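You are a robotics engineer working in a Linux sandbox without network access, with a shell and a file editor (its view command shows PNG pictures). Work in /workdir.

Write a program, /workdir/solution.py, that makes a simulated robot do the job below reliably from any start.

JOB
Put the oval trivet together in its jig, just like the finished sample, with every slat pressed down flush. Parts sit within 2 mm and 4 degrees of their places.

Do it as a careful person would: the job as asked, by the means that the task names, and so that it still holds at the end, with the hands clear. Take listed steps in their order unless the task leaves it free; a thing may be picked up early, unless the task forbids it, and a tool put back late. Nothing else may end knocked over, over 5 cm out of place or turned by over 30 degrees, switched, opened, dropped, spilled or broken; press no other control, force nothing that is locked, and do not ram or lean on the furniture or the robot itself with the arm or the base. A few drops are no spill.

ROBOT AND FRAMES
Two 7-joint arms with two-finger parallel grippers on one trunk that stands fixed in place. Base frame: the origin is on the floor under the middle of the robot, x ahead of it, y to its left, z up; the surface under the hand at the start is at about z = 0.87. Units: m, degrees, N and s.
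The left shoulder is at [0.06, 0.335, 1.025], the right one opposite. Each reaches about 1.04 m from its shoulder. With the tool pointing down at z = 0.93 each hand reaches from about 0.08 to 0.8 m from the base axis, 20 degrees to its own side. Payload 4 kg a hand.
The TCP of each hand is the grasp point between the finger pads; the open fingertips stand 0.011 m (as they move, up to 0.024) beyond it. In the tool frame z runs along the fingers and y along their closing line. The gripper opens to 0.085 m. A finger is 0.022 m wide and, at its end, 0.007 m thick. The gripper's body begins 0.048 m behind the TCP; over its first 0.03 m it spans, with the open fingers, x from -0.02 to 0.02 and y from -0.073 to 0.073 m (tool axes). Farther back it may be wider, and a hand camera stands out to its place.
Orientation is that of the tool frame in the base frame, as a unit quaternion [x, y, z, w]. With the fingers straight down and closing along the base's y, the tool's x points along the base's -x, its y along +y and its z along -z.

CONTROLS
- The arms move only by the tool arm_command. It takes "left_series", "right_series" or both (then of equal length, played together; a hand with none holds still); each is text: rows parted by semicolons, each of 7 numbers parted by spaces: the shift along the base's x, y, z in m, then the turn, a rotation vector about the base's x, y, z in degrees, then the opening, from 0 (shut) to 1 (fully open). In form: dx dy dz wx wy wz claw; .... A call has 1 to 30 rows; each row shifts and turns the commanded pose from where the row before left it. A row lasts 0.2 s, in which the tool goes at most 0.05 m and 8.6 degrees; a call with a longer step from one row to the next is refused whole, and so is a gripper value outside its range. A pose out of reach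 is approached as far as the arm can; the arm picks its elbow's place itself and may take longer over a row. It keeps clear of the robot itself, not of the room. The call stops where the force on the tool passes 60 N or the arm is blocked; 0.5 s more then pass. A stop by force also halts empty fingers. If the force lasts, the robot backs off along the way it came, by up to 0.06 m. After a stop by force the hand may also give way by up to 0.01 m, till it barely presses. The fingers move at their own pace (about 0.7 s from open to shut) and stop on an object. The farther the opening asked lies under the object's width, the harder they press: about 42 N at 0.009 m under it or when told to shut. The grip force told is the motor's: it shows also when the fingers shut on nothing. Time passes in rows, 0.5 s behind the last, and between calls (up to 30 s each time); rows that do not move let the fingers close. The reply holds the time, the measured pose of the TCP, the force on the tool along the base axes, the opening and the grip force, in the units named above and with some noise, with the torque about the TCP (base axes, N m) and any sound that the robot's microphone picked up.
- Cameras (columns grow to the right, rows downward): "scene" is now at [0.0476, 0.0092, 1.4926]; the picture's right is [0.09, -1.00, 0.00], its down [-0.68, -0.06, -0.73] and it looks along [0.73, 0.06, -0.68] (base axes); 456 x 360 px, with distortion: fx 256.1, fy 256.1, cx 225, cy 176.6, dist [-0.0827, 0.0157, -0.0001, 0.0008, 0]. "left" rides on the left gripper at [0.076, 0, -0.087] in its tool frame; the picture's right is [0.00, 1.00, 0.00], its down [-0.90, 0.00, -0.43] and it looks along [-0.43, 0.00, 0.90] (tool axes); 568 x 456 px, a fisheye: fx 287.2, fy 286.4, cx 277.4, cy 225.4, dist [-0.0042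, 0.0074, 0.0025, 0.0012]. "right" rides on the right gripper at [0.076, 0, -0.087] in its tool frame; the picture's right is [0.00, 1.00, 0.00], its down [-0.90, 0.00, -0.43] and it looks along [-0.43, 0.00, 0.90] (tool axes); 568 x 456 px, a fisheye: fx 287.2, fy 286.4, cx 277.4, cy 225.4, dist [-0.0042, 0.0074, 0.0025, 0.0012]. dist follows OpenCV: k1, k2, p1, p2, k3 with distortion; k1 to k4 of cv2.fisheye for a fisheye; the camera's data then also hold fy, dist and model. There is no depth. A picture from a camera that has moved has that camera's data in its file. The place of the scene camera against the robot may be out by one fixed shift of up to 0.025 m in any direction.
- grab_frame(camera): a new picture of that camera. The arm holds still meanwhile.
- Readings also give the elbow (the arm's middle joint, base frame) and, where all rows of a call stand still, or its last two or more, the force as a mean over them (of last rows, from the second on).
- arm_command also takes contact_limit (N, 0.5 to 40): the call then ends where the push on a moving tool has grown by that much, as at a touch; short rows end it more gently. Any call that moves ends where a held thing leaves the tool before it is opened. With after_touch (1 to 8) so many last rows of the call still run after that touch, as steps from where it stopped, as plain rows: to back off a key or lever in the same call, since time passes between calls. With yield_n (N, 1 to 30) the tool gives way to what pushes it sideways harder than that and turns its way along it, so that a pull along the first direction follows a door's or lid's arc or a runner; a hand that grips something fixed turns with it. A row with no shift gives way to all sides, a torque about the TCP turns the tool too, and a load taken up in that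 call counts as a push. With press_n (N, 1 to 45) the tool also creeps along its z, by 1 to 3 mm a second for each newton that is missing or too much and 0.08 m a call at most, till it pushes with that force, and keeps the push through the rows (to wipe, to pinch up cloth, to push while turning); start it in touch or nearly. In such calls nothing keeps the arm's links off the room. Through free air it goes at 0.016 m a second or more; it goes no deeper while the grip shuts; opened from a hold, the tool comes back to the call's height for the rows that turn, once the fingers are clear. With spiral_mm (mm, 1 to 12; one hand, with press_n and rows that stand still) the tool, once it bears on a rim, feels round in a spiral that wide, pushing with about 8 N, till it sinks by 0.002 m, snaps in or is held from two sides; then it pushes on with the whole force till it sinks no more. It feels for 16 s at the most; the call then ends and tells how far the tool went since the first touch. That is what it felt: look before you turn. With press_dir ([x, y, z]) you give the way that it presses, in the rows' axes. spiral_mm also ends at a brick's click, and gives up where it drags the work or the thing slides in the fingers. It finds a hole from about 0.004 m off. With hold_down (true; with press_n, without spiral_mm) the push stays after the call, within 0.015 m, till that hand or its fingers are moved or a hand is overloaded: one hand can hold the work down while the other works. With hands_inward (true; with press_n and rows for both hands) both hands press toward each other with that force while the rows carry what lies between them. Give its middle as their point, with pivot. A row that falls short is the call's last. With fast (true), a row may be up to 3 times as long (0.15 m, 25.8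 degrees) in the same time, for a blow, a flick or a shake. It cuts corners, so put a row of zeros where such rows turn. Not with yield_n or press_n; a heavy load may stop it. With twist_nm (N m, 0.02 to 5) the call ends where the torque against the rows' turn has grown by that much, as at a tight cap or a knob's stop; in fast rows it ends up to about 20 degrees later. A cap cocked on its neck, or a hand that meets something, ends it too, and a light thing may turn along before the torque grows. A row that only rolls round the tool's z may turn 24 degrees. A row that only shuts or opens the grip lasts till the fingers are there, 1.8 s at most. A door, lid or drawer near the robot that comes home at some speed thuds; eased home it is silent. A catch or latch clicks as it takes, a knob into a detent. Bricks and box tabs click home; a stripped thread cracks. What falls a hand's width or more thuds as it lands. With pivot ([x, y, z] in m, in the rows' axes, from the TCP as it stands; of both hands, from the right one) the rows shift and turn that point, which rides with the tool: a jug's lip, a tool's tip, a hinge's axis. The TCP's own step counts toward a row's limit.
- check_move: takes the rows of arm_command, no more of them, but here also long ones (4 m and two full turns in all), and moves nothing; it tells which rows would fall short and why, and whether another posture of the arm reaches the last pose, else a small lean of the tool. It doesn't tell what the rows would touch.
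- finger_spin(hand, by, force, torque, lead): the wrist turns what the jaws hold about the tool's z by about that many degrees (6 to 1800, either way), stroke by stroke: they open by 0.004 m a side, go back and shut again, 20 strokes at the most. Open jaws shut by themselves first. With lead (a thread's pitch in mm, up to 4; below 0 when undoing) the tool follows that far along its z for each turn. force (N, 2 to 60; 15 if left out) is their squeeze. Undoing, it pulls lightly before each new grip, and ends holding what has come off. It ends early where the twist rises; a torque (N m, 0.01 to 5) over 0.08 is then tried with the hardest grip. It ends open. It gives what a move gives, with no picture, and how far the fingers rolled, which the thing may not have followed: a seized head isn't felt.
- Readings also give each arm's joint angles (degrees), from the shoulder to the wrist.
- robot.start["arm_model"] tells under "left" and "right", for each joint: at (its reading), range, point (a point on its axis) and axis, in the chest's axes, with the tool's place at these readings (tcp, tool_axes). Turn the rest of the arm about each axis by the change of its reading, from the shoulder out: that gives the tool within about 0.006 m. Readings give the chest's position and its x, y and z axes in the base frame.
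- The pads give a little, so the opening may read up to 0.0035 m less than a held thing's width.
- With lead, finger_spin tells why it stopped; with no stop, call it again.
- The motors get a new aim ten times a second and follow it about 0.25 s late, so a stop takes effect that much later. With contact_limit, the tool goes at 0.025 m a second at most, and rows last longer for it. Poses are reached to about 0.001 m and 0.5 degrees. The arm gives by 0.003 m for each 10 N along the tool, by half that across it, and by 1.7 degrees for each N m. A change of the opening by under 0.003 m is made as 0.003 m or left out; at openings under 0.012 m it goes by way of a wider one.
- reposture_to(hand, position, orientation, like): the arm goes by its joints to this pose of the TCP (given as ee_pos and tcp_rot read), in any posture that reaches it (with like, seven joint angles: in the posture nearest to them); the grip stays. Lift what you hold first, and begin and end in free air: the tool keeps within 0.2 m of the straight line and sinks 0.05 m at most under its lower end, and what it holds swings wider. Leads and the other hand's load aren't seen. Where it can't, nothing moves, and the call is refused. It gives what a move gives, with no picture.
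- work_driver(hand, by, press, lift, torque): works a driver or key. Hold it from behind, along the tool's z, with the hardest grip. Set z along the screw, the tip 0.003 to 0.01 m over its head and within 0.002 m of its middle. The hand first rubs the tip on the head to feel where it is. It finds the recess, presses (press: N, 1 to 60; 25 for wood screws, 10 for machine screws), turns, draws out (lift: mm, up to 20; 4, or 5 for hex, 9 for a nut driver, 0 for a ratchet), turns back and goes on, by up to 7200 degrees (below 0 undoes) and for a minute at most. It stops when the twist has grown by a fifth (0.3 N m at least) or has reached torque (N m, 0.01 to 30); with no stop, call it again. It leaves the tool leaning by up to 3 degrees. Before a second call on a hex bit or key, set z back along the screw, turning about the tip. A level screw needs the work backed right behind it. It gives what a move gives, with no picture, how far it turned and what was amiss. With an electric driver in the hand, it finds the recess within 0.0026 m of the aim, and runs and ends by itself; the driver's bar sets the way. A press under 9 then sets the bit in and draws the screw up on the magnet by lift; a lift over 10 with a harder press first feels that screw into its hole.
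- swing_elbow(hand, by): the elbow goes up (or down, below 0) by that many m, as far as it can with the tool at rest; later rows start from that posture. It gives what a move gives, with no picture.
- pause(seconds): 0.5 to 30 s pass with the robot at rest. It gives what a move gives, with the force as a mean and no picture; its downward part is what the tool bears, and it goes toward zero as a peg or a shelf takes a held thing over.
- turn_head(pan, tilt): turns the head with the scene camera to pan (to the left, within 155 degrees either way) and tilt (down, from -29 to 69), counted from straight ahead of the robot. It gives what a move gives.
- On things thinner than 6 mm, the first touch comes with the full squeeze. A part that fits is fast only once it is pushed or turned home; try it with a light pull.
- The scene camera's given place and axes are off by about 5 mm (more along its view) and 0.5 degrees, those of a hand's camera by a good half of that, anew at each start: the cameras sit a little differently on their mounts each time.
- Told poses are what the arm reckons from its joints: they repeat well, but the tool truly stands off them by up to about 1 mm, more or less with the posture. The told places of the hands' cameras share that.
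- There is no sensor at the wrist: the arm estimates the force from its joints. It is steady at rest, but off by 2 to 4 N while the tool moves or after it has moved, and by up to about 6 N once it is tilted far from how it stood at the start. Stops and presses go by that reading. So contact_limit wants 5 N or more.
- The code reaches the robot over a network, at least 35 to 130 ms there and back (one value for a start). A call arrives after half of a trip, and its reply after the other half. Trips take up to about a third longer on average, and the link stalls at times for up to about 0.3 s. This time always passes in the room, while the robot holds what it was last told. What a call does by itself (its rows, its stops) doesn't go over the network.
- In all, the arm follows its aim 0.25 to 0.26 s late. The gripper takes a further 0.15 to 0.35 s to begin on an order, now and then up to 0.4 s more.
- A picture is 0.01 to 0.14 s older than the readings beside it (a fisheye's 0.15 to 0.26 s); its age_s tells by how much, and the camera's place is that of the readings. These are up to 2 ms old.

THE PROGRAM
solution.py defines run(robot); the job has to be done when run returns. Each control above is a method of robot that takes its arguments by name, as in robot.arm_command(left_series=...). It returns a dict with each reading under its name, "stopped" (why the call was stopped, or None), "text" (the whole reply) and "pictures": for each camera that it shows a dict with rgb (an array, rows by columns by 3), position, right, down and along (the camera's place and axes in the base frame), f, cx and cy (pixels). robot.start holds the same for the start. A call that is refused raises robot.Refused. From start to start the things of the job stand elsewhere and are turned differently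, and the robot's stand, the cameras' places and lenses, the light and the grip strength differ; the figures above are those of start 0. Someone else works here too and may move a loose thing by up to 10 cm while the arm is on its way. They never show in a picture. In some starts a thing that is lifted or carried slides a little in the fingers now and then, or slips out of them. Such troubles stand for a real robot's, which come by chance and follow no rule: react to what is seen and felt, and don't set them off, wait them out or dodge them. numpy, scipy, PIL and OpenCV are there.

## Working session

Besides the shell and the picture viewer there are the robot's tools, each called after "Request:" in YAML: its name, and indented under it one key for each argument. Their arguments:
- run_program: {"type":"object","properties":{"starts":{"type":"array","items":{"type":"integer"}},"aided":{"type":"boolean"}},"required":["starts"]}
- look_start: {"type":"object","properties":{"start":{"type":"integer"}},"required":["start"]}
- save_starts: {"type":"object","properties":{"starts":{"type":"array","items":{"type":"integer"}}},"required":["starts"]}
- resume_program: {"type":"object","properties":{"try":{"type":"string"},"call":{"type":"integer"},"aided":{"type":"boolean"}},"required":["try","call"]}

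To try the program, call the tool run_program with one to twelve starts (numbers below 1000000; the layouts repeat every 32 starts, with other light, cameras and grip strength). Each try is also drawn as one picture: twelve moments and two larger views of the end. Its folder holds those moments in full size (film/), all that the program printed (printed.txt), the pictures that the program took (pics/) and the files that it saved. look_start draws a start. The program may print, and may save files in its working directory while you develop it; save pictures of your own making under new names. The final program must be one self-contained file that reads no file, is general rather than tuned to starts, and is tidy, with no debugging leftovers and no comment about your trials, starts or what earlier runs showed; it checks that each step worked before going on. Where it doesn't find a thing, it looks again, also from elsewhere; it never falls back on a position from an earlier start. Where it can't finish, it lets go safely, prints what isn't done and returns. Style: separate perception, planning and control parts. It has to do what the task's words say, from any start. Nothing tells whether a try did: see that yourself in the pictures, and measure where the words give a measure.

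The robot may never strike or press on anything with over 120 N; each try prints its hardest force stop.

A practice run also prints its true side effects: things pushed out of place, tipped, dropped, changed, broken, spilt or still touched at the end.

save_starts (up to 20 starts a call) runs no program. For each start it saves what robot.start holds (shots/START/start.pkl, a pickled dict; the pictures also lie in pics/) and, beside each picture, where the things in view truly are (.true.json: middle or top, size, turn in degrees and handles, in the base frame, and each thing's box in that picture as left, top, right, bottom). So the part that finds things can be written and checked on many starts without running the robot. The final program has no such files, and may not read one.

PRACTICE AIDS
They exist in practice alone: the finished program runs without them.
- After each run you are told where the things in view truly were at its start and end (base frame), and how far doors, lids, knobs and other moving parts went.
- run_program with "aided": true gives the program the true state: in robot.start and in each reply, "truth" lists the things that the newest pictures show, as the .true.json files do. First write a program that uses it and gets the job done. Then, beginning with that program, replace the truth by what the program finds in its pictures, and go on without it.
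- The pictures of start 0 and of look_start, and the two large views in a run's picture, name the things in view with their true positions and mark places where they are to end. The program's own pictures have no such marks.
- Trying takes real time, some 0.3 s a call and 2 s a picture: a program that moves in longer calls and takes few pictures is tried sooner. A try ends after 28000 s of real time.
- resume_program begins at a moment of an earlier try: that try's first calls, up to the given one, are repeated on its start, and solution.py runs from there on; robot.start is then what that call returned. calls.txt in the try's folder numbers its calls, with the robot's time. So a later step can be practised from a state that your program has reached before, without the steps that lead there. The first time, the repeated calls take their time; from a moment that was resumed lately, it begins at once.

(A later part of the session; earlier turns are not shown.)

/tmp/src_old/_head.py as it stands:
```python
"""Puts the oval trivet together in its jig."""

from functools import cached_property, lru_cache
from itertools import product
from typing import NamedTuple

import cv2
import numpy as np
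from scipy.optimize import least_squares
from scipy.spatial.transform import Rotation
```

```bash
cd /workdir; cat src/f_*
```

```text
# ======================================================================
# Planning: reach, paths and grasps
# ======================================================================

FINGERS_DOWN = turned("x", 180)
HALF_TURN = turned("z", 180)
FLIPS = (np.eye(4), HALF_TURN)
TRAVEL_Z = PLATE_Z + 75 * MM
CARRY_Z = PLATE_Z + 60 * MM
STAND_OFF = moved(-30 * MM, 0.0, 65 * MM)
DETOUR = 4.0


def raised(pose, height):
    return moved(z=height) @ pose


def hover_height(kind):
    """How far over its place a slat is clear of what it will slide into."""
    return 28 * MM if kind.upper else 15 * MM


def tool_pose(position, bearing, lean=0.0):
    """Fingers down with the camera on the side of `bearing`, then tipped toward it by `lean`."""
    return moved(*position) @ turned("z", bearing) @ FINGERS_DOWN @ turned("y", lean)


class Reach:
    """What one arm can reach with its elbow up, and how its tool has to turn on the way."""

    def __init__(self, state, hand):
        model = state["arm_model"][hand]
        points = np.array(model["point"])
        self.side = 1.0 if hand == "left" else -1.0
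        self.shoulder = np.array(state["chest position"]) + points[1] @ np.array(state["chest axes"])
        self.upper_arm = np.linalg.norm(points[3] - points[1])
        self.forearm = np.linalg.norm(points[5] - points[3])
        self.hand_length = np.linalg.norm(np.array(model["tcp"]) - points[5])

    def span(self, pose):
        """From the shoulder to the wrist."""
        return pose[:3, 3] - self.hand_length * pose[:3, 2] - self.shoulder

    def outward(self, pose):
        """The level direction from the shoulder to the tool."""
        return unit((pose[:3, 3] - self.shoulder) * [1, 1, 0])

    def azimuth(self, pose):
        span = self.span(pose)
        return np.degrees(np.arctan2(span[1], span[0]))

    def twist(self, pose, wrist_joint=0.0):
        """How far the camera's side is turned from the arm's direction, which the last joint has to do."""
        near = -self.side * wrist_joint
        return near + wrap(np.degrees(np.arctan2(pose[1, 1], pose[0, 1])) + 90.0 - self.azimuth(pose) - near)

    def joints(self, pose):
        """The joint angles of the plain posture, with the elbow over the line from the shoulder to the wrist."""
        span, azimuth = self.span(pose), self.azimuth(pose)
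        distance = np.linalg.norm(span)
        shoulder = np.degrees(np.arccos(span[2] / distance)) - corner_angle(self.upper_arm, distance, self.forearm)
        elbow = 180.0 - corner_angle(self.upper_arm, self.forearm, distance)
        hand = turned("y", -shoulder - elbow) @ turned("z", -azimuth) @ pose
        roll, bend, spin = np.degrees(np.arctan2([hand[1, 2], np.hypot(*hand[:2, 2]), -hand[2, 1]],
                                                 [hand[0, 2], hand[2, 2], hand[2, 0]]))
        if abs(roll) > 115.0:
            roll, bend, spin = wrap(roll + 180.0), -bend, wrap(spin + 180.0)
        return np.array([-self.side * azimuth, shoulder, 0.0, elbow, self.side * roll, bend, self.side * spin])

    def slack(self, pose):
        """How far (m) the pose lies inside the arm's comfortable reach."""
        span = self.span(pose)
        _, shoulder, _, _, _, bend, spin = self.joints(pose)
        stretch = 0.984 * (self.upper_arm + self.forearm) - np.linalg.norm(span)
        angles = min(3 * shoulder, 112.0 - abs(bend), 155.0 - abs(spin), 155.0 - abs(self.twist(pose)))
        return min(stretch, np.linalg.norm(span) - 0.3, np.hypot(*span[:2]) - 0.17, angles * 2 * MM)

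    def nearest(self, pose, slack=15 * MM):
        """The pose, shifted toward the middle of the arm's range till it is well within reach."""
        way, best = unit(([0.45, 0.0, 0.0] - self.span(pose)) * [1, 1, 0]), pose
        for step in range(60):
            shifted = moved(*(way * step * 4 * MM)) @ pose
            if self.slack(shifted) > slack:
                return shifted
            best = max(best, shifted, key=self.slack)
        return best

    def path(self, start, end, step, wrist_joint=0.0, turn=7.5):
        """Poses along the straight way from one pose to another, never past the last joint's stop."""
        swing = self.twist(end) + self.azimuth(end) - self.twist(start, wrist_joint) - self.azimuth(start)
        tip = Rotation.from_matrix(start[:3, :3].T @ (turned("z", -swing) @ end)[:3, :3]).as_rotvec()
        way = end[:3, 3] - start[:3, 3]
        rows = max(np.linalg.norm(way) / step, (abs(swing) + np.degrees(np.linalg.norm(tip))) / turn)
        weights = np.ones(max(1, int(np.ceil(rows))))
        if len(weights) > 2 and step > 10 * MM:
            weights = np.r_[0.5, weights[1:], 0.5]
        return [rigid((turned("z", share * swing) @ start)[:3, :3] @ Rotation.from_rotvec(share * tip).as_matrix(),
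                      start[:3, 3] + share * way) for share in np.cumsum(weights) / weights.sum()]


def grip_pose(offset, top, depth, lean):
    """The tool in a slat's frame: the fingers' lowest edge lies `depth` under `top`, at x = `offset`."""
    pose = tool_pose((0.0, 0.0, 0.0), 0.0, lean)
    lowest = carry(pose, [-np.sign(lean) * FINGER_WIDTH / 2, 0.0, fingertip(WIDTH)])
    return moved(*(np.array([offset, 0.0, top - depth]) - lowest)) @ pose


@lru_cache(None)
def gripper_points(opening):
    """Points all over the gripper's edges and round the wrist, in the tool frame."""
    points = [np.linspace(start, end, 2 + int(np.linalg.norm(end - start) / (7 * MM)))
              for hull in gripper_hulls(opening)
              for start, end in chain(zip(hull[::2], hull[1::2]), zip(hull, np.roll(hull, 2, axis=0)))]
    ring = np.array([(np.cos(angle), np.sin(angle), 0.0) for angle in np.radians(range(0, 360, 30))])
    points += [radius * ring + [x, 0.0, z] for x, z, radius in
               [(76 * MM, -87 * MM, 28 * MM), (0.0, -0.13, 45 * MM), (0.0, -0.22, 50 * MM), (0.0, -0.31, 65 * MM)]]
    return np.vstack(points)


class Grip(NamedTuple):
    """A way to hold a slat. `tool` is the tool's pose in the frame of the slat as it stands or lies."""
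    cost: float
    tooth: float
    lean: float
    tool: np.ndarray


@lru_cache(None)
def grips_for(kind, quarters, to_seat):
    """The grips on a slat's teeth, the best first.

    With the fingers on a tooth of an upper slat, their corner comes down between two lower slats.
    A slat that has to be turned over is best held so that the other hand finds room in front.
    """
    teeth = kind.teeth.mean(axis=1)
    depths = (9, 7) if quarters % 2 else (11, 8.5) if kind.upper else (15, 11, 8.5)
    grips = []
    for tooth, lean, depth in product(teeth[1:-1] if to_seat else teeth, (15, 25, 35, 45, 52, 58, 63), depths):
        offset = tooth - (45 - lean) * 0.35 * MM
        cost = (abs(lean - (32 if kind.upper and to_seat else 25)) / 20 + (depths[0] - depth) / 8
                + (abs(offset) / (45 * MM)) ** 2 * (1.0 if to_seat else 0.4) + bool(quarters and tooth > 0.0))
        grips.append(Grip(cost, tooth, lean, grip_pose(offset, cross_section(quarters)[1] / 2, depth * MM, lean)))
    return sorted(grips, key=lambda grip: grip.cost)


class Pick(NamedTuple):
    """How a hand takes a slat.

    `stance` is the upright frame, within the slat's own, to which `grip` refers. The hand comes
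    in tipped sideways by `roll`, and the closing fingers tip the slat with it.
    """
    cost: float
    hand: str
    slat: Slat
    stance: np.ndarray
    roll: float
    grip: Grip
    opening: float

    frame = property(lambda self: self.slat.pose @ self.stance @ turned("x", self.roll))
    tool = property(lambda self: self.frame @ self.grip.tool)
    key = property(lambda self: (self.hand, self.slat.kind, self.grip.lean))


class Transfer(NamedTuple):
    """A pick, and where the frame of its grip is to end: in a slot, or on the table if `slot` is None."""
    cost: float
    pick: Pick
    goal: np.ndarray
    slot: Slot


class Handover(NamedTuple):
    """Where the giving hand brings the frame of its grip, and the `turn` from that frame to the taker's."""
    cost: float
    frame: np.ndarray
    taker: str
    turn: np.ndarray
    grip: Grip


class Drag(NamedTuple):
    """Where shut fingertips touch a slat's top, and how far they slide it."""
    cost: float
    hand: str
    slat: Slat
    tool: np.ndarray
    shift: np.ndarray

    key = property(lambda self: (self.slat.kind, *np.rint(unit(self.shift)), *np.rint(self.slat.pose[:2, 3] / 0.05)))


class Planner:
    """Chooses the next slat, the hand and the grip, and the poses on the way."""

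    def __init__(self, bench, reaches):
        self.bench, self.reaches = bench, reaches
        self.failures, self.snags = Counter(), []

    def intrusion(self, tool, opening=30 * MM):
        """How deep the hand gets into the room kept for the sample and for what stands beside the boards."""
        x, y, z = carry(inverse(self.bench.layout) @ tool, gripper_points(opening)).T
        sample = np.minimum.reduce([x - 0.155 - 0.45 * np.maximum(z - 0.02, 0.0), 0.19 - np.abs(y - 0.04), 0.24 - z])
        beside = np.minimum.reduce([y - 0.6, x + 0.05, 0.17 - z])
        return max(sample.max(), beside.max(), 0.0)

    def strain(self, hand, tool, rise):
        """The cost of working at a tool pose and up to `rise` above it; infinite out of reach."""
        reach = self.reaches[hand]
        slack, across = min(reach.slack(tool), reach.slack(raised(tool, rise))), -reach.side * tool[1, 3]
        if slack < 1 * MM or across > 0.3:
            return np.inf
        return (max(12 * MM - slack, 0.0) / (15 * MM) + max(15.0 - reach.joints(tool)[5], 0.0) / 20.0
                + self.intrusion(tool) / (12 * MM) + max(across - 0.15, 0.0) / 0.2)

    def gaps(self, points, but=None):
        """How far each of the points keeps from the slats and the jig."""
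        blocks = [(slat.kind.block[None], slat.pose) for slat in self.bench.slats() if slat is not but]
        blocks.append((JIG.boxes, self.bench.jig))
        return np.min([distance_to(boxes, carry(inverse(pose), points)) for boxes, pose in blocks], axis=0)

    def clearance(self, points, but=None):
        return self.gaps(points[points[:, 2] < PLATE_Z + 60 * MM], but).min(initial=1.0)

    def best_pick(self, hand, slat, grip, limit):
        """The cheapest way under `limit` to get that grip on a slat, from either end and tipped sideways if need be."""
        best, width = None, cross_section(slat.quarters)[0]
        floor = slat.pose[2, 3] - cross_section(slat.quarters)[1] / 2 + (1 * MM if slat.quarters % 2 else RIB_HEIGHT)
        for roll, flip in product((0, 6, -6, 12, -12, 18, -18, 24, -24), FLIPS):
            stance = turned("x", -90 * slat.quarters) @ flip
            tool = slat.pose @ stance @ turned("x", roll) @ grip.tool
            base = grip.cost + abs(roll) / 14 + 0.7 * self.failures[hand, slat.kind, grip.lean]
            base += sum(max(2.5 - np.linalg.norm(tool[:3, 3] - snag) / (20 * MM), 0.0) for snag in self.snags)
            base += self.strain(hand, tool, 22 * MM) if base < limit else 0.0
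            for play, extra in ((14 * MM, 0.0), (20 * MM, 0.1), (7 * MM, 0.4)):
                if base + extra >= limit:
                    break
                points = carry(tool, gripper_points(width + play))
                gap = self.clearance(points)
                cost = base + extra + max(3.4 * MM - gap, 0.0) / (0.7 * MM)
                if points[:, 2].min() > floor and gap > 0.5 * MM and cost < limit:
                    best, limit = Pick(cost, hand, slat, stance, roll, grip, width + play), cost
        return best

    def best_transfer(self, slat, goals, slot=None, limit=12.0):
        """The cheapest way for one hand to bring a slat to one of the (cost, pose) goals."""
        best, rise = None, hover_height(slat.kind) if slot else 15 * MM
        for grip, hand in product(grips_for(slat.kind, slat.quarters, slot is not None), self.reaches):
            if grip.cost >= limit:
                break
            ends = [(cost, goal @ flip) for (cost, goal), flip in product(goals, FLIPS)]
            ends = [(cost + self.strain(hand, goal @ grip.tool, rise), goal) for cost, goal in ends]
            pick = self.best_pick(hand, slat, grip, limit - min(cost for cost, _ in ends))
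            for cost, goal in ends if pick else ():
                swing = self.reaches[hand].twist(goal @ grip.tool) - self.reaches[hand].twist(pick.tool)
                cost += pick.cost + abs(swing) / 200
                if cost < limit:
                    best, limit = Transfer(cost, pick, goal, slot), cost
        return best

    def free_spots(self, kind, quarters=0):
        """(cost, pose) for the free places on the table in front of the jig, where a slat can be set down."""
        spots, height = [], TABLE_Z - PLATE_Z + cross_section(quarters)[1] / 2
        for x, y in [(-0.16, 0.0)] + list(product((-0.21, -0.26), (0.0, 0.12, -0.12))):
            pose = self.bench.layout @ moved(x, y, height) @ turned("z", -90)
            if self.clearance(Slat(kind, pose).core()) > 36 * MM:
                spots.append((abs(x + 0.16) + abs(y), pose))
        return spots

    def lies_on_jig(self, slat):
        x, y, z = carry(inverse(self.bench.jig), slat.core()).T
        return bool(np.any((np.abs(x) < PLATE_SIZE[0] / 2) & (np.abs(y) < PLATE_SIZE[1] / 2) & (z > 0.0)))

    def set_aside(self, slat):
        spots = self.free_spots(slat.kind, slat.quarters)
        return self.best_transfer(slat, spots) if spots else None

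    def seat(self, slats, slot):
        """The cheapest way to bring one of the slats straight into a slot."""
        return cheapest(self.best_transfer(slat, [(0.0, self.bench.place_of(slot))], slot)
                        for slat in slats if slat.kind is slot.kind and slat.quarters == 0)

    def next_slots(self):
        """The slots that can be filled now: the upper ones only after all of the lower ones."""
        slots = self.bench.open_slots()
        return [slot for slot in slots if slot.kind.upper == slots[0].kind.upper]

    def wanted(self):
        return [slat for slat in self.bench.loose if any(slat.kind is slot.kind for slot in self.next_slots())]

    def next_move(self):
        """The next transfer, or else a drag that makes room for a grip. What lies on the jig comes first."""
        on_jig = list(filter(self.lies_on_jig, self.bench.loose))
        for slats, plan in ((on_jig, self.clear_jig), (self.wanted(), self.next_transfer)):
            transfer = plan(slats)
            if transfer and self.failures["room", transfer.pick.slat.kind] < 3:
                return transfer
            if move := cheapest(map(self.drag, [transfer.pick.slat] if transfer else slats)) or transfer:
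                return move
        return None

    def clear_jig(self, slats):
        ways = [self.seat(slats, slot) for slot in self.next_slots()] if len(slats) == 1 else []
        return cheapest(ways + [as_detour(self.set_aside(slat)) for slat in slats])

    def next_transfer(self, wanted):
        """A slat that goes straight in, else one by way of the table, else one that is in the way of these."""
        ways = []
        for slot in self.next_slots():
            ways.append(self.seat(wanted, slot))
            if ways[-1] and ways[-1].cost < DETOUR:
                return ways[-1]
        ways += [as_detour(self.set_aside(slat)) for slat in wanted if slat.quarters or not self.is_aside(slat)]
        return cheapest(ways) or cheapest(self.set_aside(other) for other in self.bench.loose if other not in wanted
                                          and any(other.gaps_to(slat).min() < 40 * MM for slat in wanted))

    def shifts(self, slat):
        """(cost, shift) for sliding a slat: best lengthwise toward the open table, else sideways off its neighbour."""
        along, core = unit(slat.pose[:3, 0] * [1, 1, 0]), slat.core()
        for distance in (0.17, 0.11, 0.06, -0.06, -0.11, -0.17):
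            swept = np.vstack([core + share * distance * along for share in (0.3, 0.6, 1.0)])
            x, y, _ = carry(inverse(self.bench.layout), core + distance * along).T
            if self.clearance(swept, but=slat) > 3 * MM and x.min() > -0.33 and np.abs(y).max() < 0.56:
                yield np.hypot(x.mean() + 0.22, y.mean() / 2) / 0.04, distance * along
        for across in (np.cross(UP, along), np.cross(along, UP)):
            blocked = np.mean(self.gaps(core + (cross_section(slat.quarters)[0] / 2 + 9 * MM) * across, slat) < 4 * MM)
            if blocked < 0.7:
                yield 12.0 + 10.0 * blocked, 25 * MM * across

    def drag(self, slat):
        """How to slide a slat that can't be gripped where it lies; each way is tried once."""
        ways = []
        for (cost, shift), hand, flip, lean in product(self.shifts(slat), self.reaches, FLIPS, (15, 30, 45)):
            frame = slat.pose @ turned("x", -90 * slat.quarters) @ flip
            frame = frame @ moved(y=3 * MM * unit(shift) @ frame[:3, 1])
            tool = frame @ grip_pose(0.0, cross_section(slat.quarters)[1] / 2, 0.0, lean)
            cost += lean / 60 + sum(self.strain(hand, pose, 30 * MM) for pose in (tool, moved(*shift) @ tool))
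            ways.append(Drag(cost, hand, slat, tool, shift))
        return cheapest(way for way in ways if np.isfinite(way.cost) and not self.failures[way.key])

    def is_aside(self, slat):
        """Whether a slat lies squarely on one of the spots for setting slats down."""
        pose = inverse(self.bench.layout) @ slat.pose
        return pose[0, 3] < -0.15 and abs(pose[1, 3]) < 0.13 and abs(wrap(heading(pose) - 90, 180.0)) < 10

    def spot_for(self, hand, kind, quarters, tool_in_stance, now):
        """Where a hand that holds a slat can set it down."""
        spots, reach = [], self.reaches[hand]
        for (cost, pose), flip in product(self.free_spots(kind, quarters), FLIPS):
            tool = pose @ flip @ tool_in_stance
            cost += self.strain(hand, tool, 15 * MM) + abs(reach.twist(tool) - reach.twist(now)) / 200
            spots.append((cost, pose @ flip))
        cost, pose = min(spots, key=lambda spot: spot[0], default=(np.inf, None))
        return pose if np.isfinite(cost) else None

    def handover(self, giver, kind, stance, tool):
        """How the other hand takes over a slat a quarter turn nearer to upright; `tool` is the giver's, on the slat."""
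        taker, side, ways = next(hand for hand in self.reaches if hand != giver), self.reaches[giver].side, []
        for sign in (1, -1):
            turn = turned("x", 90 * sign) @ HALF_TURN
            quarters = Slat(kind, inverse(stance @ turn)).quarters
            grip = next((grip for grip in grips_for(kind, quarters, False)
                         if grip.lean == 25 and -grip.tooth > tool[0, 3] + 60 * MM), None)
            if quarters == 2 or grip is None:
                continue
            for x, y, bearing, roll in product((0.38, 0.43, 0.48, 0.53), (0.0, 0.1, -0.1), (90, 70, 110), (45, 35, 55)):
                frame = moved(x, y, CARRY_Z) @ turned("z", -side * bearing) @ turned("x", -sign * roll)
                cost = (self.strain(giver, frame @ tool, 20 * MM) + self.strain(taker, frame @ turn @ grip.tool, 0.0)
                        + self.strain(taker, frame @ turn @ STAND_OFF @ grip.tool, 0.0)
                        + abs(roll - 45) / 40 + abs(bearing - 90) / 80 + 2 * abs(y)
                        + max(x + 0.17 - self.bench.jig[0, 3], 0.0) / 0.05)
                ways.append(Handover(cost, frame, taker, turn, grip))
        return cheapest(way for way in ways if np.isfinite(way.cost))

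    def presses(self, hand, slot, now):
        """Tool poses in which shut fingertips touch a seated slat's top, one toward each end."""
        spots = [(end * slot.kind.press_distance, 0.0, HEIGHT / 2) for end in (1, -1)]
        return self.touches(hand, carry(self.bench.place_of(slot), spots), now)

    def touches(self, hand, spots, now):
        """Tool poses, all turned alike, in which shut fingertips touch the spots from above."""
        reach, ways = self.reaches[hand], []
        for bearing, lean in product(range(-120, 121, 15), (25, 35, 45)):
            poses = [moved(*spot) @ turned("z", bearing) @ grip_pose(0.0, 0.0, 0.0, lean) for spot in spots]
            cost = abs(reach.twist(poses[0]) - reach.twist(now)) / 120 + (lean - 25) / 25
            ways.append((cost + 2 * max(self.strain(hand, pose, 25 * MM) for pose in poses), poses))
        return min(ways, key=lambda way: way[0])[1]

    def way(self, hand, start, end, height):
        """Waypoints between two tool poses, at least at `height`; wide turns are made well short of the sample."""
        reach = self.reaches[hand]
        ends = [raised(pose, max(height - pose[2, 3], 0.0)) for pose in (start, end)]
        if abs(reach.twist(end) + reach.azimuth(end) - reach.twist(start) - reach.azimuth(start)) > 35.0:
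            ends[1:1] = [moved(x=min(self.bench.layout[0, 3] - 0.02 - pose[0, 3], 0.0)) @ pose for pose in ends]
        return [reach.nearest(pose, 2 * MM) for pose in ends]


def cheapest(ways):
    return min(filter(None, ways), key=lambda way: way.cost, default=None)


def as_detour(way):
    return way and way._replace(cost=way.cost + DETOUR)


def home_pose(reach):
    return tool_pose((0.43, reach.side * 0.3, 1.15), 0)


def parking_pose(reach):
    return tool_pose((0.47, reach.side * 0.5, 1.0), 0, 5)


def overview(reach, attempt):
    """A pose from which a hand's camera sees the middle of the bench."""
    x, y, lean = ((0.56, 0.17, 20), (0.52, 0.13, 5), (0.62, 0.22, 25))[attempt]
    return reach.nearest(tool_pose((x, reach.side * y, 1.1), 0, lean))


def calibration_views(reach, jig, shift):
    """Poses that show the jig from near by, with the hand turned in many ways."""
    views = (((-0.04, 0.0, 0.09), 45, 25), ((-0.08, 0.04, 0.08), 0, 0), ((-0.06, 0.04, 0.11), 0, 25),
             ((-0.06, 0.1, 0.08), -90, 45), ((-0.04, 0.08, 0.09), -90, 25), ((-0.06, 0.06, 0.09), -135, 0))
    return [reach.nearest(tool_pose(jig[:3, 3] + np.array(at) * [1, reach.side, 1] + shift, reach.side * bearing, lean))
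            for at, bearing, lean in views]


def survey_views(reach, centre):
    """Poses from which a hand's camera looks down on the surroundings of a place; near the robot it looks back."""
    poses = []
    for x, y, z in ((-0.12, 0.0, 1.1), (-0.14, -0.085, 1.03), (-0.02, -0.085, 1.03), (-0.02, 0.085, 1.03),
                    (-0.14, 0.085, 1.03)):
        place = np.array([centre[0] + x, np.clip(centre[1] + reach.side * y, -0.58, 0.58), z])
        wishes = [tool_pose(place + [(25 - lean) * 2 * MM, 0.0, 0.0], 0, lean) for lean in (25, 12, 0)]
        costs = [apart(wish, reach.nearest(wish)) + 0.01 * rank for rank, wish in enumerate(wishes)]
        poses.append(reach.nearest(wishes[np.argmin(costs)]))
    return poses
```

```bash
cd /workdir; cat src/_head.py src/g_*
```

```text
"""Puts the oval trivet together in its jig."""

from collections import Counter
from functools import cached_property, lru_cache
from itertools import chain, product
from typing import NamedTuple

import cv2
import numpy as np
from scipy.optimize import least_squares
from scipy.spatial.transform import Rotation
# ======================================================================
# Control: the robot and its arms
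# ======================================================================

CAMERA_MOUNT = moved(76 * MM, 0.0, -87 * MM) @ turned("z", 90) @ turned("x", -25.5)
SAG_PER_NEWTON = 0.7 * MM


class Mishap(Exception):
    """A step did not work out."""


class Refusal(Mishap):
    """The robot would not make a move."""


class Link:
    """The robot and its newest readings."""

    def __init__(self, robot):
        self.robot, self.state = robot, dict(robot.start)

    def call(self, control, **arguments):
        try:
            reply = getattr(self.robot, control)(**arguments)
        except self.robot.Refused as refusal:
            raise Refusal(f"the robot refused a call: {refusal}") from refusal
        self.state.update(reply)
        return reply


class Arm:
    """Moves one hand and takes its pictures. All poses are in the bench's frame."""

    def __init__(self, link, hand):
        self.link, self.hand = link, hand
        self.reach = Reach(link.state, hand)
        self.base, self.mount, self.calibrated = np.eye(4), CAMERA_MOUNT, False
        self.wanted_opening, self.touch_error = FULL_OPENING, 0.0

    def reading(self, name):
        return self.link.state[f"{self.hand}_{name}"]

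    opening = property(lambda self: float(self.reading("opening")))
    load = property(lambda self: float(self.reading("ft_force")[2]))
    joints = property(lambda self: np.array(self.reading("joint angles")))

    @property
    def pose(self):
        return self.base @ rigid(Rotation.from_quat(self.reading("tcp_rot")).as_matrix(), self.reading("ee_pos"))

    def height_over(self, pose):
        """How much higher the shut fingertips are than they would be at that tool pose."""
        tip = [-FINGER_WIDTH / 2, 0.0, fingertip(0.0)]
        return (carry(self.pose, tip) - carry(pose, tip))[2] - self.touch_error

    def play(self, poses, rest, **options):
        """Sends one row for each pose and `rest` still ones; gives why the robot stopped early, if it did."""
        rows, last = [], self.pose
        for pose in poses:
            turn = Rotation.from_matrix(pose[:3, :3] @ last[:3, :3].T).as_rotvec(degrees=True)
            rows.append(np.r_[(pose[:3, 3] - last[:3, 3]) @ self.base[:3, :3], turn @ self.base[:3, :3]])
            last = pose
        rows += [np.zeros(6)] * rest
        claw = min(self.wanted_opening / FULL_OPENING, 1.0)
        for first in range(0, len(rows), 30):
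            series = "; ".join(" ".join(f"{value:.5f}" for value in (*row, claw)) for row in rows[first:first + 30])
            if stopped := self.link.call("arm_command", **{f"{self.hand}_series": series}, **options).get("stopped"):
                return stopped
        return None

    def route(self, waypoints, step=40 * MM):
        """The poses of the rows that lead through the waypoints, each with the waypoints that are then ahead."""
        last, wrist_joint = self.pose, self.joints[6]
        for index, waypoint in enumerate(waypoints):
            if apart(last, waypoint) > 1 * MM or index == len(waypoints) - 1:
                yield from ((pose, waypoints[index:]) for pose in self.reach.path(last, waypoint, step, wrist_joint))
                last, wrist_joint = waypoint, 0.0

    def follow(self, waypoints, step=40 * MM, **options):
        return self.play([pose for pose, _ in self.route(waypoints, step)], 2, **options)

    def go(self, *waypoints, step=40 * MM, within=2.5 * MM, **options):
        """Goes through the waypoints, works off what friction leaves, and checks that the tool got there."""
        target = waypoints[-1]
        for _ in range(3):
            if apart(self.pose, target) < min(within, 2.5 * MM) and len(waypoints) == 1:
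                return
            if stopped := self.follow(waypoints, step, **options):
                raise Mishap(f"the {self.hand} arm was stopped: {stopped}")
            if apart(self.pose, target) < within:
                return
            waypoints = [target]
        if apart(self.pose, target) > within + 3 * MM:
            raise Mishap(f"the {self.hand} arm fell short of its pose")

    def fly(self, *waypoints, within=5 * MM):
        """Goes a longer way through free air, in legs, because the arm's posture drifts as the tool tips."""
        ahead, untangled = waypoints, False
        for _ in range(10):
            poses, aheads = zip(*self.route(ahead))
            cut = next((row for row, pose in enumerate(poses[:-3]) if pose[:3, 2] @ poses[0][:3, 2] < 0.8), None)
            ahead = cut and aheads[cut]
            if stopped := self.play(poses[:cut], 2):
                raise Mishap(f"the {self.hand} arm was stopped: {stopped}")
            if (abs(self.joints[0]) > 120.0 or self.joints[5] < -40.0) and not untangled:
                self.follow([moved(min(0.45 - self.pose[0, 3], 0.0), 0.0, max(1.1 - self.pose[2, 3], 0.0)) @ self.pose])
                self.go_home()
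                ahead, untangled = waypoints[-2:], True
            self.straighten()
            if not ahead:
                break
        if apart(self.pose, waypoints[-1]) > within:
            self.go(waypoints[-1], within=within)

    def straighten(self):
        """Brings a wandered elbow back up, in steps so small that the tool hardly stirs."""
        pose, joints = self.pose, self.joints
        if abs(joints[2]) > 20.0 or np.abs(joints[4::2]).max() > 165.0:
            change = self.reach.joints(pose) - joints
            change[4:] *= abs(change[4]) < 100.0
            steps = 1 + int(np.abs(change).max() / 22.0)
            for step in range(steps):
                self.reposture(pose, joints + change * (step + 1) / steps)

    def go_home(self):
        """Brings the arm into the plain posture, high over the front of the bench."""
        home = home_pose(self.reach)
        if not self.reposture(home, self.reach.joints(home)):
            self.follow([home])
            self.reposture(home, self.reach.joints(home))

    def reposture(self, pose, joints):
        """Goes to a pose in the posture nearest to these joint angles; False if the robot finds no way there."""
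        pose = inverse(self.base) @ pose
        try:
            reply = self.link.call("reposture_to", hand=self.hand, position=pose[:3, 3].tolist(), like=joints.tolist(),
                                   orientation=Rotation.from_matrix(pose[:3, :3]).as_quat().tolist())
        except Refusal:
            return False
        if reply.get("stopped"):
            raise Mishap(f"the {self.hand} arm was stopped: {reply['stopped']}")
        return True

    def rise(self, height):
        """Goes straight up, and then toward the robot where the arm's reach asks for it."""
        top = raised(self.pose, height)
        self.go(raised(self.pose, min(height, 20 * MM)), self.reach.nearest(top, 1 * MM), step=16 * MM, within=6 * MM)

    def set_opening(self, opening):
        self.wanted_opening = opening
        self.play([], 3)

    def press(self, force, rows=7):
        """Presses straight down and gives way sideways, since the loaded arm would otherwise push outward."""
        self.play([], rows, press_n=force, press_dir=list(-UP), yield_n=3)

    def drag(self, shift):
        """Slides the fingertips along with a light downward push."""
        self.follow([moved(*shift) @ self.pose], 8 * MM, press_n=10, press_dir=list(-UP), contact_limit=18)

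    def feel_around(self, radius):
        """Presses down in a widening spiral till the work sinks."""
        self.play([], 7, press_n=16, press_dir=list(-self.give()), spiral_mm=radius)

    def give(self):
        """The direction in which the arm gives under an upward push."""
        return unit(UP + 0.15 * self.reach.outward(self.pose))

    def ease_off(self):
        """Takes the push off again after a press."""
        if self.load > 4.0:
            self.play([moved(*(self.give() * (self.load - 2.0) * SAG_PER_NEWTON * share)) @ self.pose
                       for share in (0.5, 1.0)], 1)

    def look(self):
        picture = Picture(self.link.call("grab_frame", camera=self.hand)["pictures"][self.hand])
        picture.tool = rigid(picture.pose[:3, :3] @ CAMERA_MOUNT[:3, :3].T, self.reading("ee_pos"))
        picture.pose = self.base @ picture.tool @ self.mount
        picture.mask_gripper(self.mount, self.opening, 4 if self.calibrated else 12)
        return picture
```

```bash
cd /workdir; cat src/h_*; cat dev/ed.py dev/logs.py dev/ev.sh dev/show.sh
```

```text
# ======================================================================
# Control: the job
# ======================================================================

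FLUSH = 0.9 * MM
MOST_STEPS = 70


class Hold:
    """A slat in a hand. `pose` is that of the frame `stance`, within the slat's own, to which the grip refers."""

    def __init__(self, arm, kind, pose, stance):
        self.arm, self.kind, self.stance = arm, kind, stance
        self.quarters = Slat(kind, inverse(stance)).quarters
        self.width = cross_section(self.quarters)[0]
        self.in_hand = inverse(arm.pose) @ pose

    pose = property(lambda self: self.arm.pose @ self.in_hand)
    slat = property(lambda self: Slat(self.kind, self.pose @ inverse(self.stance)))

    def tool_for(self, pose):
        return pose @ inverse(self.in_hand)

    def depth(self):
        """How far the fingers reach down the slat's sides."""
        return HEIGHT / 2 - carry(inverse(self.in_hand), [-FINGER_WIDTH / 2, 0.0, fingertip(WIDTH)])[2]

    def is_firm(self):
        return abs(self.arm.opening + 1 * MM - self.width) < 3.5 * MM

    def check(self):
        if not self.is_firm():
            raise Mishap(f"the {self.kind.name} slat is not between the fingers")


class Job:
    def __init__(self, robot):
        link = Link(robot)
        self.arms = {hand: Arm(link, hand) for hand in ("right", "left")}
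        self.bench = self.planner = self.hold = self.trouble_spot = None
        self.doubts, self.lost = Counter(), Counter()
        self.searched = self.checked = False

    # ---- Getting about

    def park(self, arm):
        pose = parking_pose(arm.reach)
        if apart(arm.pose, pose) > 20 * MM:
            way = self.planner.way(arm.hand, arm.pose, pose, TRAVEL_Z) if self.planner else []
            arm.fly(*way, pose, within=10 * MM)

    def call_up(self, hand):
        """The arm of that hand, with the other one out of its way."""
        for other in self.arms.values():
            if other.hand != hand:
                self.park(other)
        return self.arms[hand]

    def travel(self, arm, target, opening, height=TRAVEL_Z, within=2.5 * MM):
        arm.wanted_opening = opening
        arm.fly(*self.planner.way(arm.hand, arm.pose, target, height))
        arm.go(target, within=within)

    def look_from(self, arm, poses):
        pictures = []
        for pose in poses:
            arm.wanted_opening = FULL_OPENING
            arm.fly(pose, within=30 * MM)
            pictures.append(arm.look())
        return pictures

    def look_around(self, centre):
        arm = self.call_up("left" if centre[1] > 0.0 else "right")
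        views = survey_views(arm.reach, centre)
        self.travel(arm, views[0], arm.wanted_opening, within=30 * MM)
        return self.look_from(arm, views)

    # ---- Looking

    def set_up(self, attempt):
        """Finds the jig, and measures on it how each hand's camera sits."""
        for arm in self.arms.values():
            arm.go_home()
        jig = find_jig([self.look_from(arm, [overview(arm.reach, attempt)])[0] for arm in self.arms.values()], JIG)
        if jig is None:
            raise Mishap("the jig was not found")
        found = {}
        for hand in self.arms:
            arm = self.call_up(hand)
            views = calibration_views(arm.reach, jig, attempt * np.array([-0.015, 0.0, 0.015]))
            found[hand] = calibrate(self.look_from(arm, views), jig, CAMERA_MOUNT)
            if found[hand] is None:
                raise Mishap(f"the {hand} hand's pictures of the jig do not agree")
        self.bench = Bench(level_jig(found["right"][1]))
        self.planner = Planner(self.bench, {hand: arm.reach for hand, arm in self.arms.items()})
        for hand, (mount, jig) in found.items():
            arm = self.arms[hand]
            arm.mount, arm.base, arm.calibrated = mount, self.bench.jig @ inverse(jig), True
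        for hand in reversed(self.arms):
            self.gauge(self.call_up(hand))

    def gauge(self, arm):
        """Touches the empty jig's plate, to learn how far off this arm reckons the heights that it feels."""
        pose, = self.planner.touches(arm.hand, [self.bench.jig[:3, 3]], arm.pose)
        self.travel(arm, raised(pose, 40 * MM), 0.0)
        error = self.press_spot(arm, pose, 8 * MM, 18)[1]
        arm.touch_error = error if abs(error) < 3 * MM else 0.0
        arm.rise(50 * MM)

    def search(self):
        """Looks for the missing slats: first where the trouble was, then all over the bench."""
        places = [(0.0, 0.33), (0.0, -0.33), (0.0, 0.0), (-0.2, 0.15), (-0.2, -0.15), (0.08, 0.45), (0.08, -0.45)]
        places = [carry(self.bench.layout, [x, y, 0.0])[:2] for x, y in places]
        if self.trouble_spot is not None:
            places = [self.trouble_spot] + sorted(places, key=lambda place: np.linalg.norm(place - self.trouble_spot))
        for place in places:
            if self.bench.missing():
                self.bench.take_in(self.look_around(place), place, thorough=self.searched)
        self.searched, self.lost = True, self.bench.missing()

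    def look_jig_over(self):
        """Finds the jig again, and takes those slots as open in which the pictures do not show their slats."""
        bench, self.trouble_spot = self.bench, self.bench.jig[:2, 3]
        pictures = self.look_around(self.trouble_spot)
        if all(bench.sight_jig(picture, []) is None for picture in pictures):
            jig = find_jig(pictures, bench.assembly)
            if jig is None:
                raise Mishap("the jig was not found")
            bench.jig = jig
        bench.filled = [slot for slot in bench.filled if bench.shows_seated(slot, pictures)]

    # ---- Handling a slat

    def pick(self, pick):
        arm, slat = self.call_up(pick.hand), pick.slat
        self.trouble_spot = slat.pose[:2, 3]
        failures = self.planner.failures
        failures[pick.key] += 1
        over = raised(pick.tool, max(42 * MM, BOARD_Z + 65 * MM - pick.tool[2, 3]))
        self.travel(arm, arm.reach.nearest(over, 2 * MM), pick.opening, within=4 * MM)
        there = self.bench.confirm(slat, arm.look(), lenient=self.doubts["place", slat.kind] > 0)
        self.doubts["place", slat.kind] = 0 if there else 1
        self.bench.forget(slat)
        if not there:
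            raise Mishap(f"the {slat.kind.name} slat is not where it was")
        self.planner.snags.append(pick.tool[:3, 3])
        failures["room", slat.kind] += 1
        arm.go(pick.frame @ moved(z=22 * MM) @ pick.grip.tool, step=8 * MM, within=1.5 * MM, contact_limit=12)
        arm.go(pick.tool, step=5 * MM, within=1.2 * MM, contact_limit=12)
        self.hold = Hold(arm, slat.kind, pick.frame, pick.stance)
        arm.set_opening(0.0)
        self.hold.check()
        self.planner.snags.pop()
        failures[pick.key] -= 1
        del failures["room", slat.kind]
        arm.rise(max(CARRY_Z - HEIGHT / 2 - slat.bottom, 30 * MM))
        self.hold.check()

    def drag(self, drag):
        """Slides a slat out of a tight place with the fingertips, which try for its middle and then for its rims."""
        arm, slat = self.call_up(drag.hand), drag.slat
        self.bench.forget(slat)
        self.trouble_spot = slat.pose[:2, 3]
        self.planner.failures[drag.key] += 1
        del self.planner.failures["room", slat.kind]
        for aside in (0.0, 8 * MM, -8 * MM):
            pose = drag.tool @ moved(y=aside)
            self.travel(arm, raised(pose, 55 * MM), 0.0)
            arm.follow([raised(pose, 3 * MM)], 5 * MM, contact_limit=6)
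            arm.press(8)
            on_slat = abs(arm.height_over(pose)) < 3 * MM
            if on_slat:
                arm.drag(drag.shift)
                self.trouble_spot = self.trouble_spot + drag.shift[:2]
            arm.ease_off()
            arm.rise(50 * MM)
            if on_slat:
                return

    def carry_to(self, frame):
        hold = self.hold
        target = hold.arm.reach.nearest(hold.tool_for(frame), 2 * MM)
        self.travel(hold.arm, target, 0.0, target[2, 3])
        hold.check()

    def turn_over(self):
        """Hands a slat that is not upright to the other hand, which grips it a quarter turn further round."""
        hold, giver = self.hold, self.hold.arm
        plan = self.planner.handover(giver.hand, hold.kind, hold.stance, inverse(hold.in_hand))
        if plan is None:
            return
        self.carry_to(plan.frame)
        taker, frames = self.arms[plan.taker], {giver: hold.pose, self.arms[plan.taker]: hold.pose @ plan.turn}
        tool, idle = frames[taker] @ plan.grip.tool, taker
        try:
            self.travel(taker, frames[taker] @ STAND_OFF @ plan.grip.tool, HEIGHT + 18 * MM)
            taker.go(frames[taker] @ moved(z=25 * MM) @ plan.grip.tool, step=16 * MM)
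            hold.check()
            taker.go(tool, step=5 * MM, within=1.2 * MM, contact_limit=10)
            taken = Hold(taker, hold.kind, frames[taker], hold.stance @ plan.turn)
            taker.set_opening(0.0)
            taken.check()
            self.hold, idle = taken, giver
        finally:
            idle.set_opening(HEIGHT + 18 * MM)
            frame, pose = frames[idle], inverse(frames[idle]) @ idle.pose
            idle.go(frame @ moved(z=25 * MM) @ pose, frame @ STAND_OFF @ pose, step=16 * MM, within=20 * MM)
            self.park(idle)
        self.hold.check()

    def line_up(self, slot, flip, height, within):
        """Sights the held slat and the jig in one picture, and brings the slat over its slot."""
        hold, picture = self.hold, self.hold.arm.look()
        seen = sight_held(hold.kind, hold.pose, picture)
        if seen is not None:
            hold.in_hand = inverse(hold.arm.pose) @ seen
        if seen is None or hold.depth() < 6 * MM:
            raise Mishap(f"the {hold.kind.name} slat has slid in the fingers")
        jig = self.bench.sight_jig(picture, [(hold.kind.shape, seen)])
        if jig is None:
            self.doubts["jig"] += 1
            raise Mishap("the jig is not where it was")
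        goal = jig @ slot.pose @ flip
        hold.arm.go(hold.tool_for(raised(goal, height)), step=5 * MM, within=within, contact_limit=12)
        hold.check()
        return goal

    def insert(self, slot, flip):
        """Feels the held slat into its slot, till it is guided at both ends."""
        hold, arm, hover = self.hold, self.hold.arm, hover_height(slot.kind)
        rim = HEIGHT / 2 if slot.kind.upper else POCKET["height"]
        self.line_up(slot, flip, hover + 3 * MM, 1.5 * MM)
        for radius in (2, 3):
            goal = self.line_up(slot, flip, hover, 0.8 * MM)
            arm.follow([hold.tool_for(raised(goal, rim + 1 * MM))], 4 * MM, contact_limit=6)
            for attempt in range(4):
                if attempt:
                    arm.feel_around(radius)
                for force in (12, 24):
                    arm.press(force)
                height = hold.pose[2, 3] - goal[2, 3]
                arm.ease_off()
                hold.check()
                if height < (0.36 if attempt < 2 else 0.6) * rim:
                    return
            arm.go(hold.tool_for(raised(goal, hover)), step=4 * MM)
        self.doubts["jig"] += 1
        raise Mishap(f"the {slot.kind.name} slat does not go into its slot")

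    def let_go(self):
        arm, slat = self.hold.arm, self.hold.slat
        arm.set_opening(self.hold.width + 9 * MM)
        self.hold, self.trouble_spot = None, slat.pose[:2, 3]
        arm.rise(32 * MM)
        return slat

    def set_down(self):
        """Puts the held slat on a free spot of the table."""
        hold = self.hold
        spot = self.planner.spot_for(hold.arm.hand, hold.kind, hold.quarters, inverse(hold.in_hand), hold.arm.pose)
        if spot is None:
            spot = Slat(hold.kind, hold.pose).laid_flat()
        self.carry_to(raised(spot, CARRY_Z - spot[2, 3]))
        if not hold.arm.follow([hold.tool_for(raised(spot, 18 * MM))], 5 * MM, contact_limit=8):
            hold.arm.follow([hold.tool_for(raised(spot, -12 * MM))], 3 * MM, contact_limit=6)
        hold.check()
        hold.arm.ease_off()
        slat = self.let_go()
        slat.pose[2, 3] = spot[2, 3]
        self.bench.loose.append(Slat(slat.kind, slat.laid_flat()))

    def press_spot(self, arm, pose, hover, most):
        """Presses on a slat's top, harder step by step up to `most`; gives its height over flush at first and at last.

        A slat that sticks is wiggled. While it stands well proud the hardest step is left out, because it
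        may give way all at once.
        """
        self.travel(arm, raised(pose, hover), 0.0, pose[2, 3] + hover + 10 * MM)
        arm.press(9, rows=7 + int(hover / (4 * MM)))
        first = height = arm.height_over(pose)
        if height > 2 * MM and most > 18:
            arm.feel_around(2)
        for force in (18, 26, 34, 42):
            if force <= min(most, 26 if height < FLUSH else 42 if height < 3.5 * MM else 34):
                arm.press(force)
                height = arm.height_over(pose)
        arm.ease_off()
        return first, height

    def press_home(self, arm, slot, slat):
        """Presses both ends of a slat down with shut fingertips, and counts it as in once it is flush."""
        place, poses = self.bench.place_of(slot), self.planner.presses(arm.hand, slot, arm.pose)
        hover = max(slat.top - place[2, 3] - HEIGHT / 2 + 4 * MM, 14 * MM)
        high_end_first = (0, 1) if slat.pose[2, 0] * (slat.pose[:3, 0] @ place[:3, 0]) > 0.0 else (1, 0)
        heights = [np.inf, np.inf]
        for most in (18, 34, 42, 42):
            for end in sorted(high_end_first, key=lambda end: -heights[end]):
                if heights[end] > FLUSH:
                    heights[end] = self.press_spot(arm, poses[end], hover, most)[1]
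        arm.rise(hover + 8 * MM)
        if min(heights) < -3 * MM:
            self.doubts["jig"] += 1
            raise Mishap(f"the {slot.kind.name} slat has not stayed in its slot")
        if max(heights) > FLUSH + 1.2 * MM:
            pitch = turned("y", np.degrees((heights[1] - heights[0]) / (2 * slot.kind.press_distance)))
            self.bench.loose.append(Slat(slot.kind, raised(place, np.mean(heights)) @ pitch))
            self.doubts[slot] += 1
            raise Mishap(f"the {slot.kind.name} slat does not sit flush")
        self.bench.filled.append(slot)
        print(f"The {slot.kind.name} slat is in ({len(self.bench.filled)} of {len(SLOTS)}).")

    def carry_out(self, transfer):
        self.pick(transfer.pick)
        slot = transfer.slot
        if slot is None:
            if self.hold.quarters:
                self.turn_over()
            return self.set_down()
        arm, place = self.hold.arm, self.bench.place_of(slot)
        self.carry_to(raised(transfer.goal, CARRY_Z - place[2, 3]))
        self.insert(slot, inverse(place) @ transfer.goal)
        self.press_home(arm, slot, self.let_go())

    def check_trivet(self):
        """Presses every upper slat once more, since one may rise as the next goes in; True if none gave way."""
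        arm, settled = self.call_up("right"), True
        for count, slot in enumerate(sorted(UPPER_SLOTS, key=lambda slot: slot.pose[1, 3])):
            for pose in self.planner.presses(arm.hand, slot, arm.pose)[::(-1) ** count]:
                first, last = self.press_spot(arm, pose, 8 * MM, 34)
                settled &= first - last < 0.9 * MM and last < FLUSH + 0.7 * MM
        arm.rise(22 * MM)
        return settled

    def recover(self):
        """Gets the hands empty and clear after a mishap."""
        hold = self.hold
        for arm in self.arms.values():
            arm.ease_off()
        if hold and hold.is_firm():
            hold.arm.rise(max(CARRY_Z - hold.pose[2, 3], 0.0))
            self.set_down()
        elif hold:
            self.let_go()
        if self.doubts.pop("jig", 0):
            self.look_jig_over()

    # ---- The whole job

    def step(self):
        """Does the next thing; False when nothing is left that can be done."""
        if self.bench is None:
            self.doubts["start"] += 1
            if self.doubts["start"] <= 4:
                self.set_up((self.doubts["start"] - 1) % 3)
            return self.bench is not None
        if not self.bench.open_slots() and self.doubts["trivet"] < 3:
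            self.doubts["trivet"] += 1
            self.look_jig_over()
        if not self.bench.open_slots():
            self.checked = any(self.check_trivet() for _ in range(4))
            return False
        if self.bench.missing() - self.lost:
            self.search()
        for slat in self.planner.wanted():
            if (slot := self.bench.slot_under(slat)) and self.doubts[slot] < 3:
                self.bench.forget(slat)
                arm = self.call_up("right" if slot.kind.upper else "left")
                self.travel(arm, raised(self.planner.presses(arm.hand, slot, arm.pose)[0], 60 * MM), 0.0)
                self.press_home(arm, slot, slat)
                return True
        move = self.planner.next_move()
        if move:
            (self.drag if isinstance(move, Drag) else self.carry_out)(move)
        else:
            self.doubts = Counter(way=self.doubts["way"] + 1)
            self.bench.loose, self.planner.failures, self.lost = [], Counter(), Counter()
        return self.doubts["way"] < 3

    def work(self):
        upset = False
        for _ in range(MOST_STEPS):
            try:
                if upset:
                    self.recover()
                upset = False
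                if not self.step():
                    return
            except Mishap as mishap:
                print(f"Trouble: {mishap}.")
                upset = True

    def stand_clear(self):
        if self.hold:
            self.recover()
        for arm in self.arms.values():
            self.park(arm)


def run(robot):
    job = Job(robot)
    for stage in (job.work, job.stand_clear):
        try:
            stage()
        except Mishap as mishap:
            print(f"Stopped: {mishap}.")
    left = job.bench.open_slots() if job.bench else SLOTS
    if left:
        print("Not done. These slats are not in the jig: " + ", ".join(slot.kind.name for slot in left) + ".")
    else:
        print("The trivet is together." if job.checked else "All slats are in the jig, but not all of them feel flush.")
def sub(path, old, new, count=1):
    s=open(path).read()
    assert s.count(old)>=1, (path, old[:60])
    open(path,'w').write(s.replace(old,new,count))
def between(path, a, b, new):
    s=open(path).read(); i=s.index(a); j=s.index(b,i) if b else len(s)
    open(path,'w').write(s[:i]+new+s[j:])
A,B,C,Dd,E,F,G,H=['/workdir/src/'+n for n in 'a_geometry.py b_parts.py c_fitting.py d_finding.py e_bench.py f_planning.py g_arm.py h_job.py'.split()]
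T='/workdir/dev/trace.py'
import pickle,glob,os,json,cv2,numpy as np
import lib
from lib import *
def load(run):
    d='/workdir/runs/'+run
    L=pickle.load(open(d+'/log.pkl','rb'))
    P=[p for p in glob.glob(d+'/pics/*.png') if not os.path.basename(p).startswith('000')]
    P=sorted(P,key=lambda p:int(os.path.basename(p).split('_')[0]))
    for l,p in zip(L,P): l['file']=p; assert l['hand'] in p
    return L
def pic(l):
    data=json.load(open(l['file'][:-4]+'.json')); data['rgb']=cv2.imread(l['file'])[...,::-1]
    p=Picture(data); p.pose=l['pose']; p.mask_gripper(l['mount'],l['op'],4); return p
def groups(L):
    g=[]
    for l in L:
        if l['op']>0.08 and l['jig'] is not None and l['held'] is None:
            if g and l['call']-g[-1][-1]['call']<=4 and g[-1][-1]['hand']==l['hand'] and len(g[-1])<5: g[-1].append(l)
            else: g.append([l])
    return [x for x in g if len(x)==5]
#!/bin/bash
# ev.sh run from to : events only
awk -v a=$2 -v b=$3 '$1>=a && $1<=b' /workdir/runs/$1/trace.txt | grep -E "survey|Trouble|==|SHORT|FORCED|confirm|handover|HOME|opening|WIDE|seated . False${4:+|$4}" | grep -v "forced drop" | cut -d' ' -f1,3- | sed -E "s/; the commanded.*//; s/ (True|False) gone \[\]//; s/missing \[\]//; s/the force on the tool changed by as much as was asked/CONTACT/; s/arm was stopped: stopped//; s/\.0\b//g; s/array//; s/ +/ /g; s/\[ /[/g; s/tooth/t/; s/lean/l/; s/roll/r/; s/cost/c/; s/>> Trouble: the/!!/" | cut -c1-175
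#!/bin/bash
# compact trace: show.sh run_dir [pattern to drop]
grep -vE "${2:-jig  |confirm True|slat is in|held \(|as much as was asked}" /workdir/runs/$1/trace.txt | sed -e 's/ F \[[^]]*\]//; s/; the commanded pose.*//; s/stopped in row//; s/Trouble: the .* arm was stopped.*//; s/press/p/; s/cost/c/; s/tooth/t/; s/lean/l/; s/roll/r/; s/\[ */[/g' | cut -d' ' -f1,3- | tr -s ' ' | awk '{c=$1; $1=""} /^ ==/{printf "\n%s",c} {printf "%s;", substr($0,1,170)}'; echo
```

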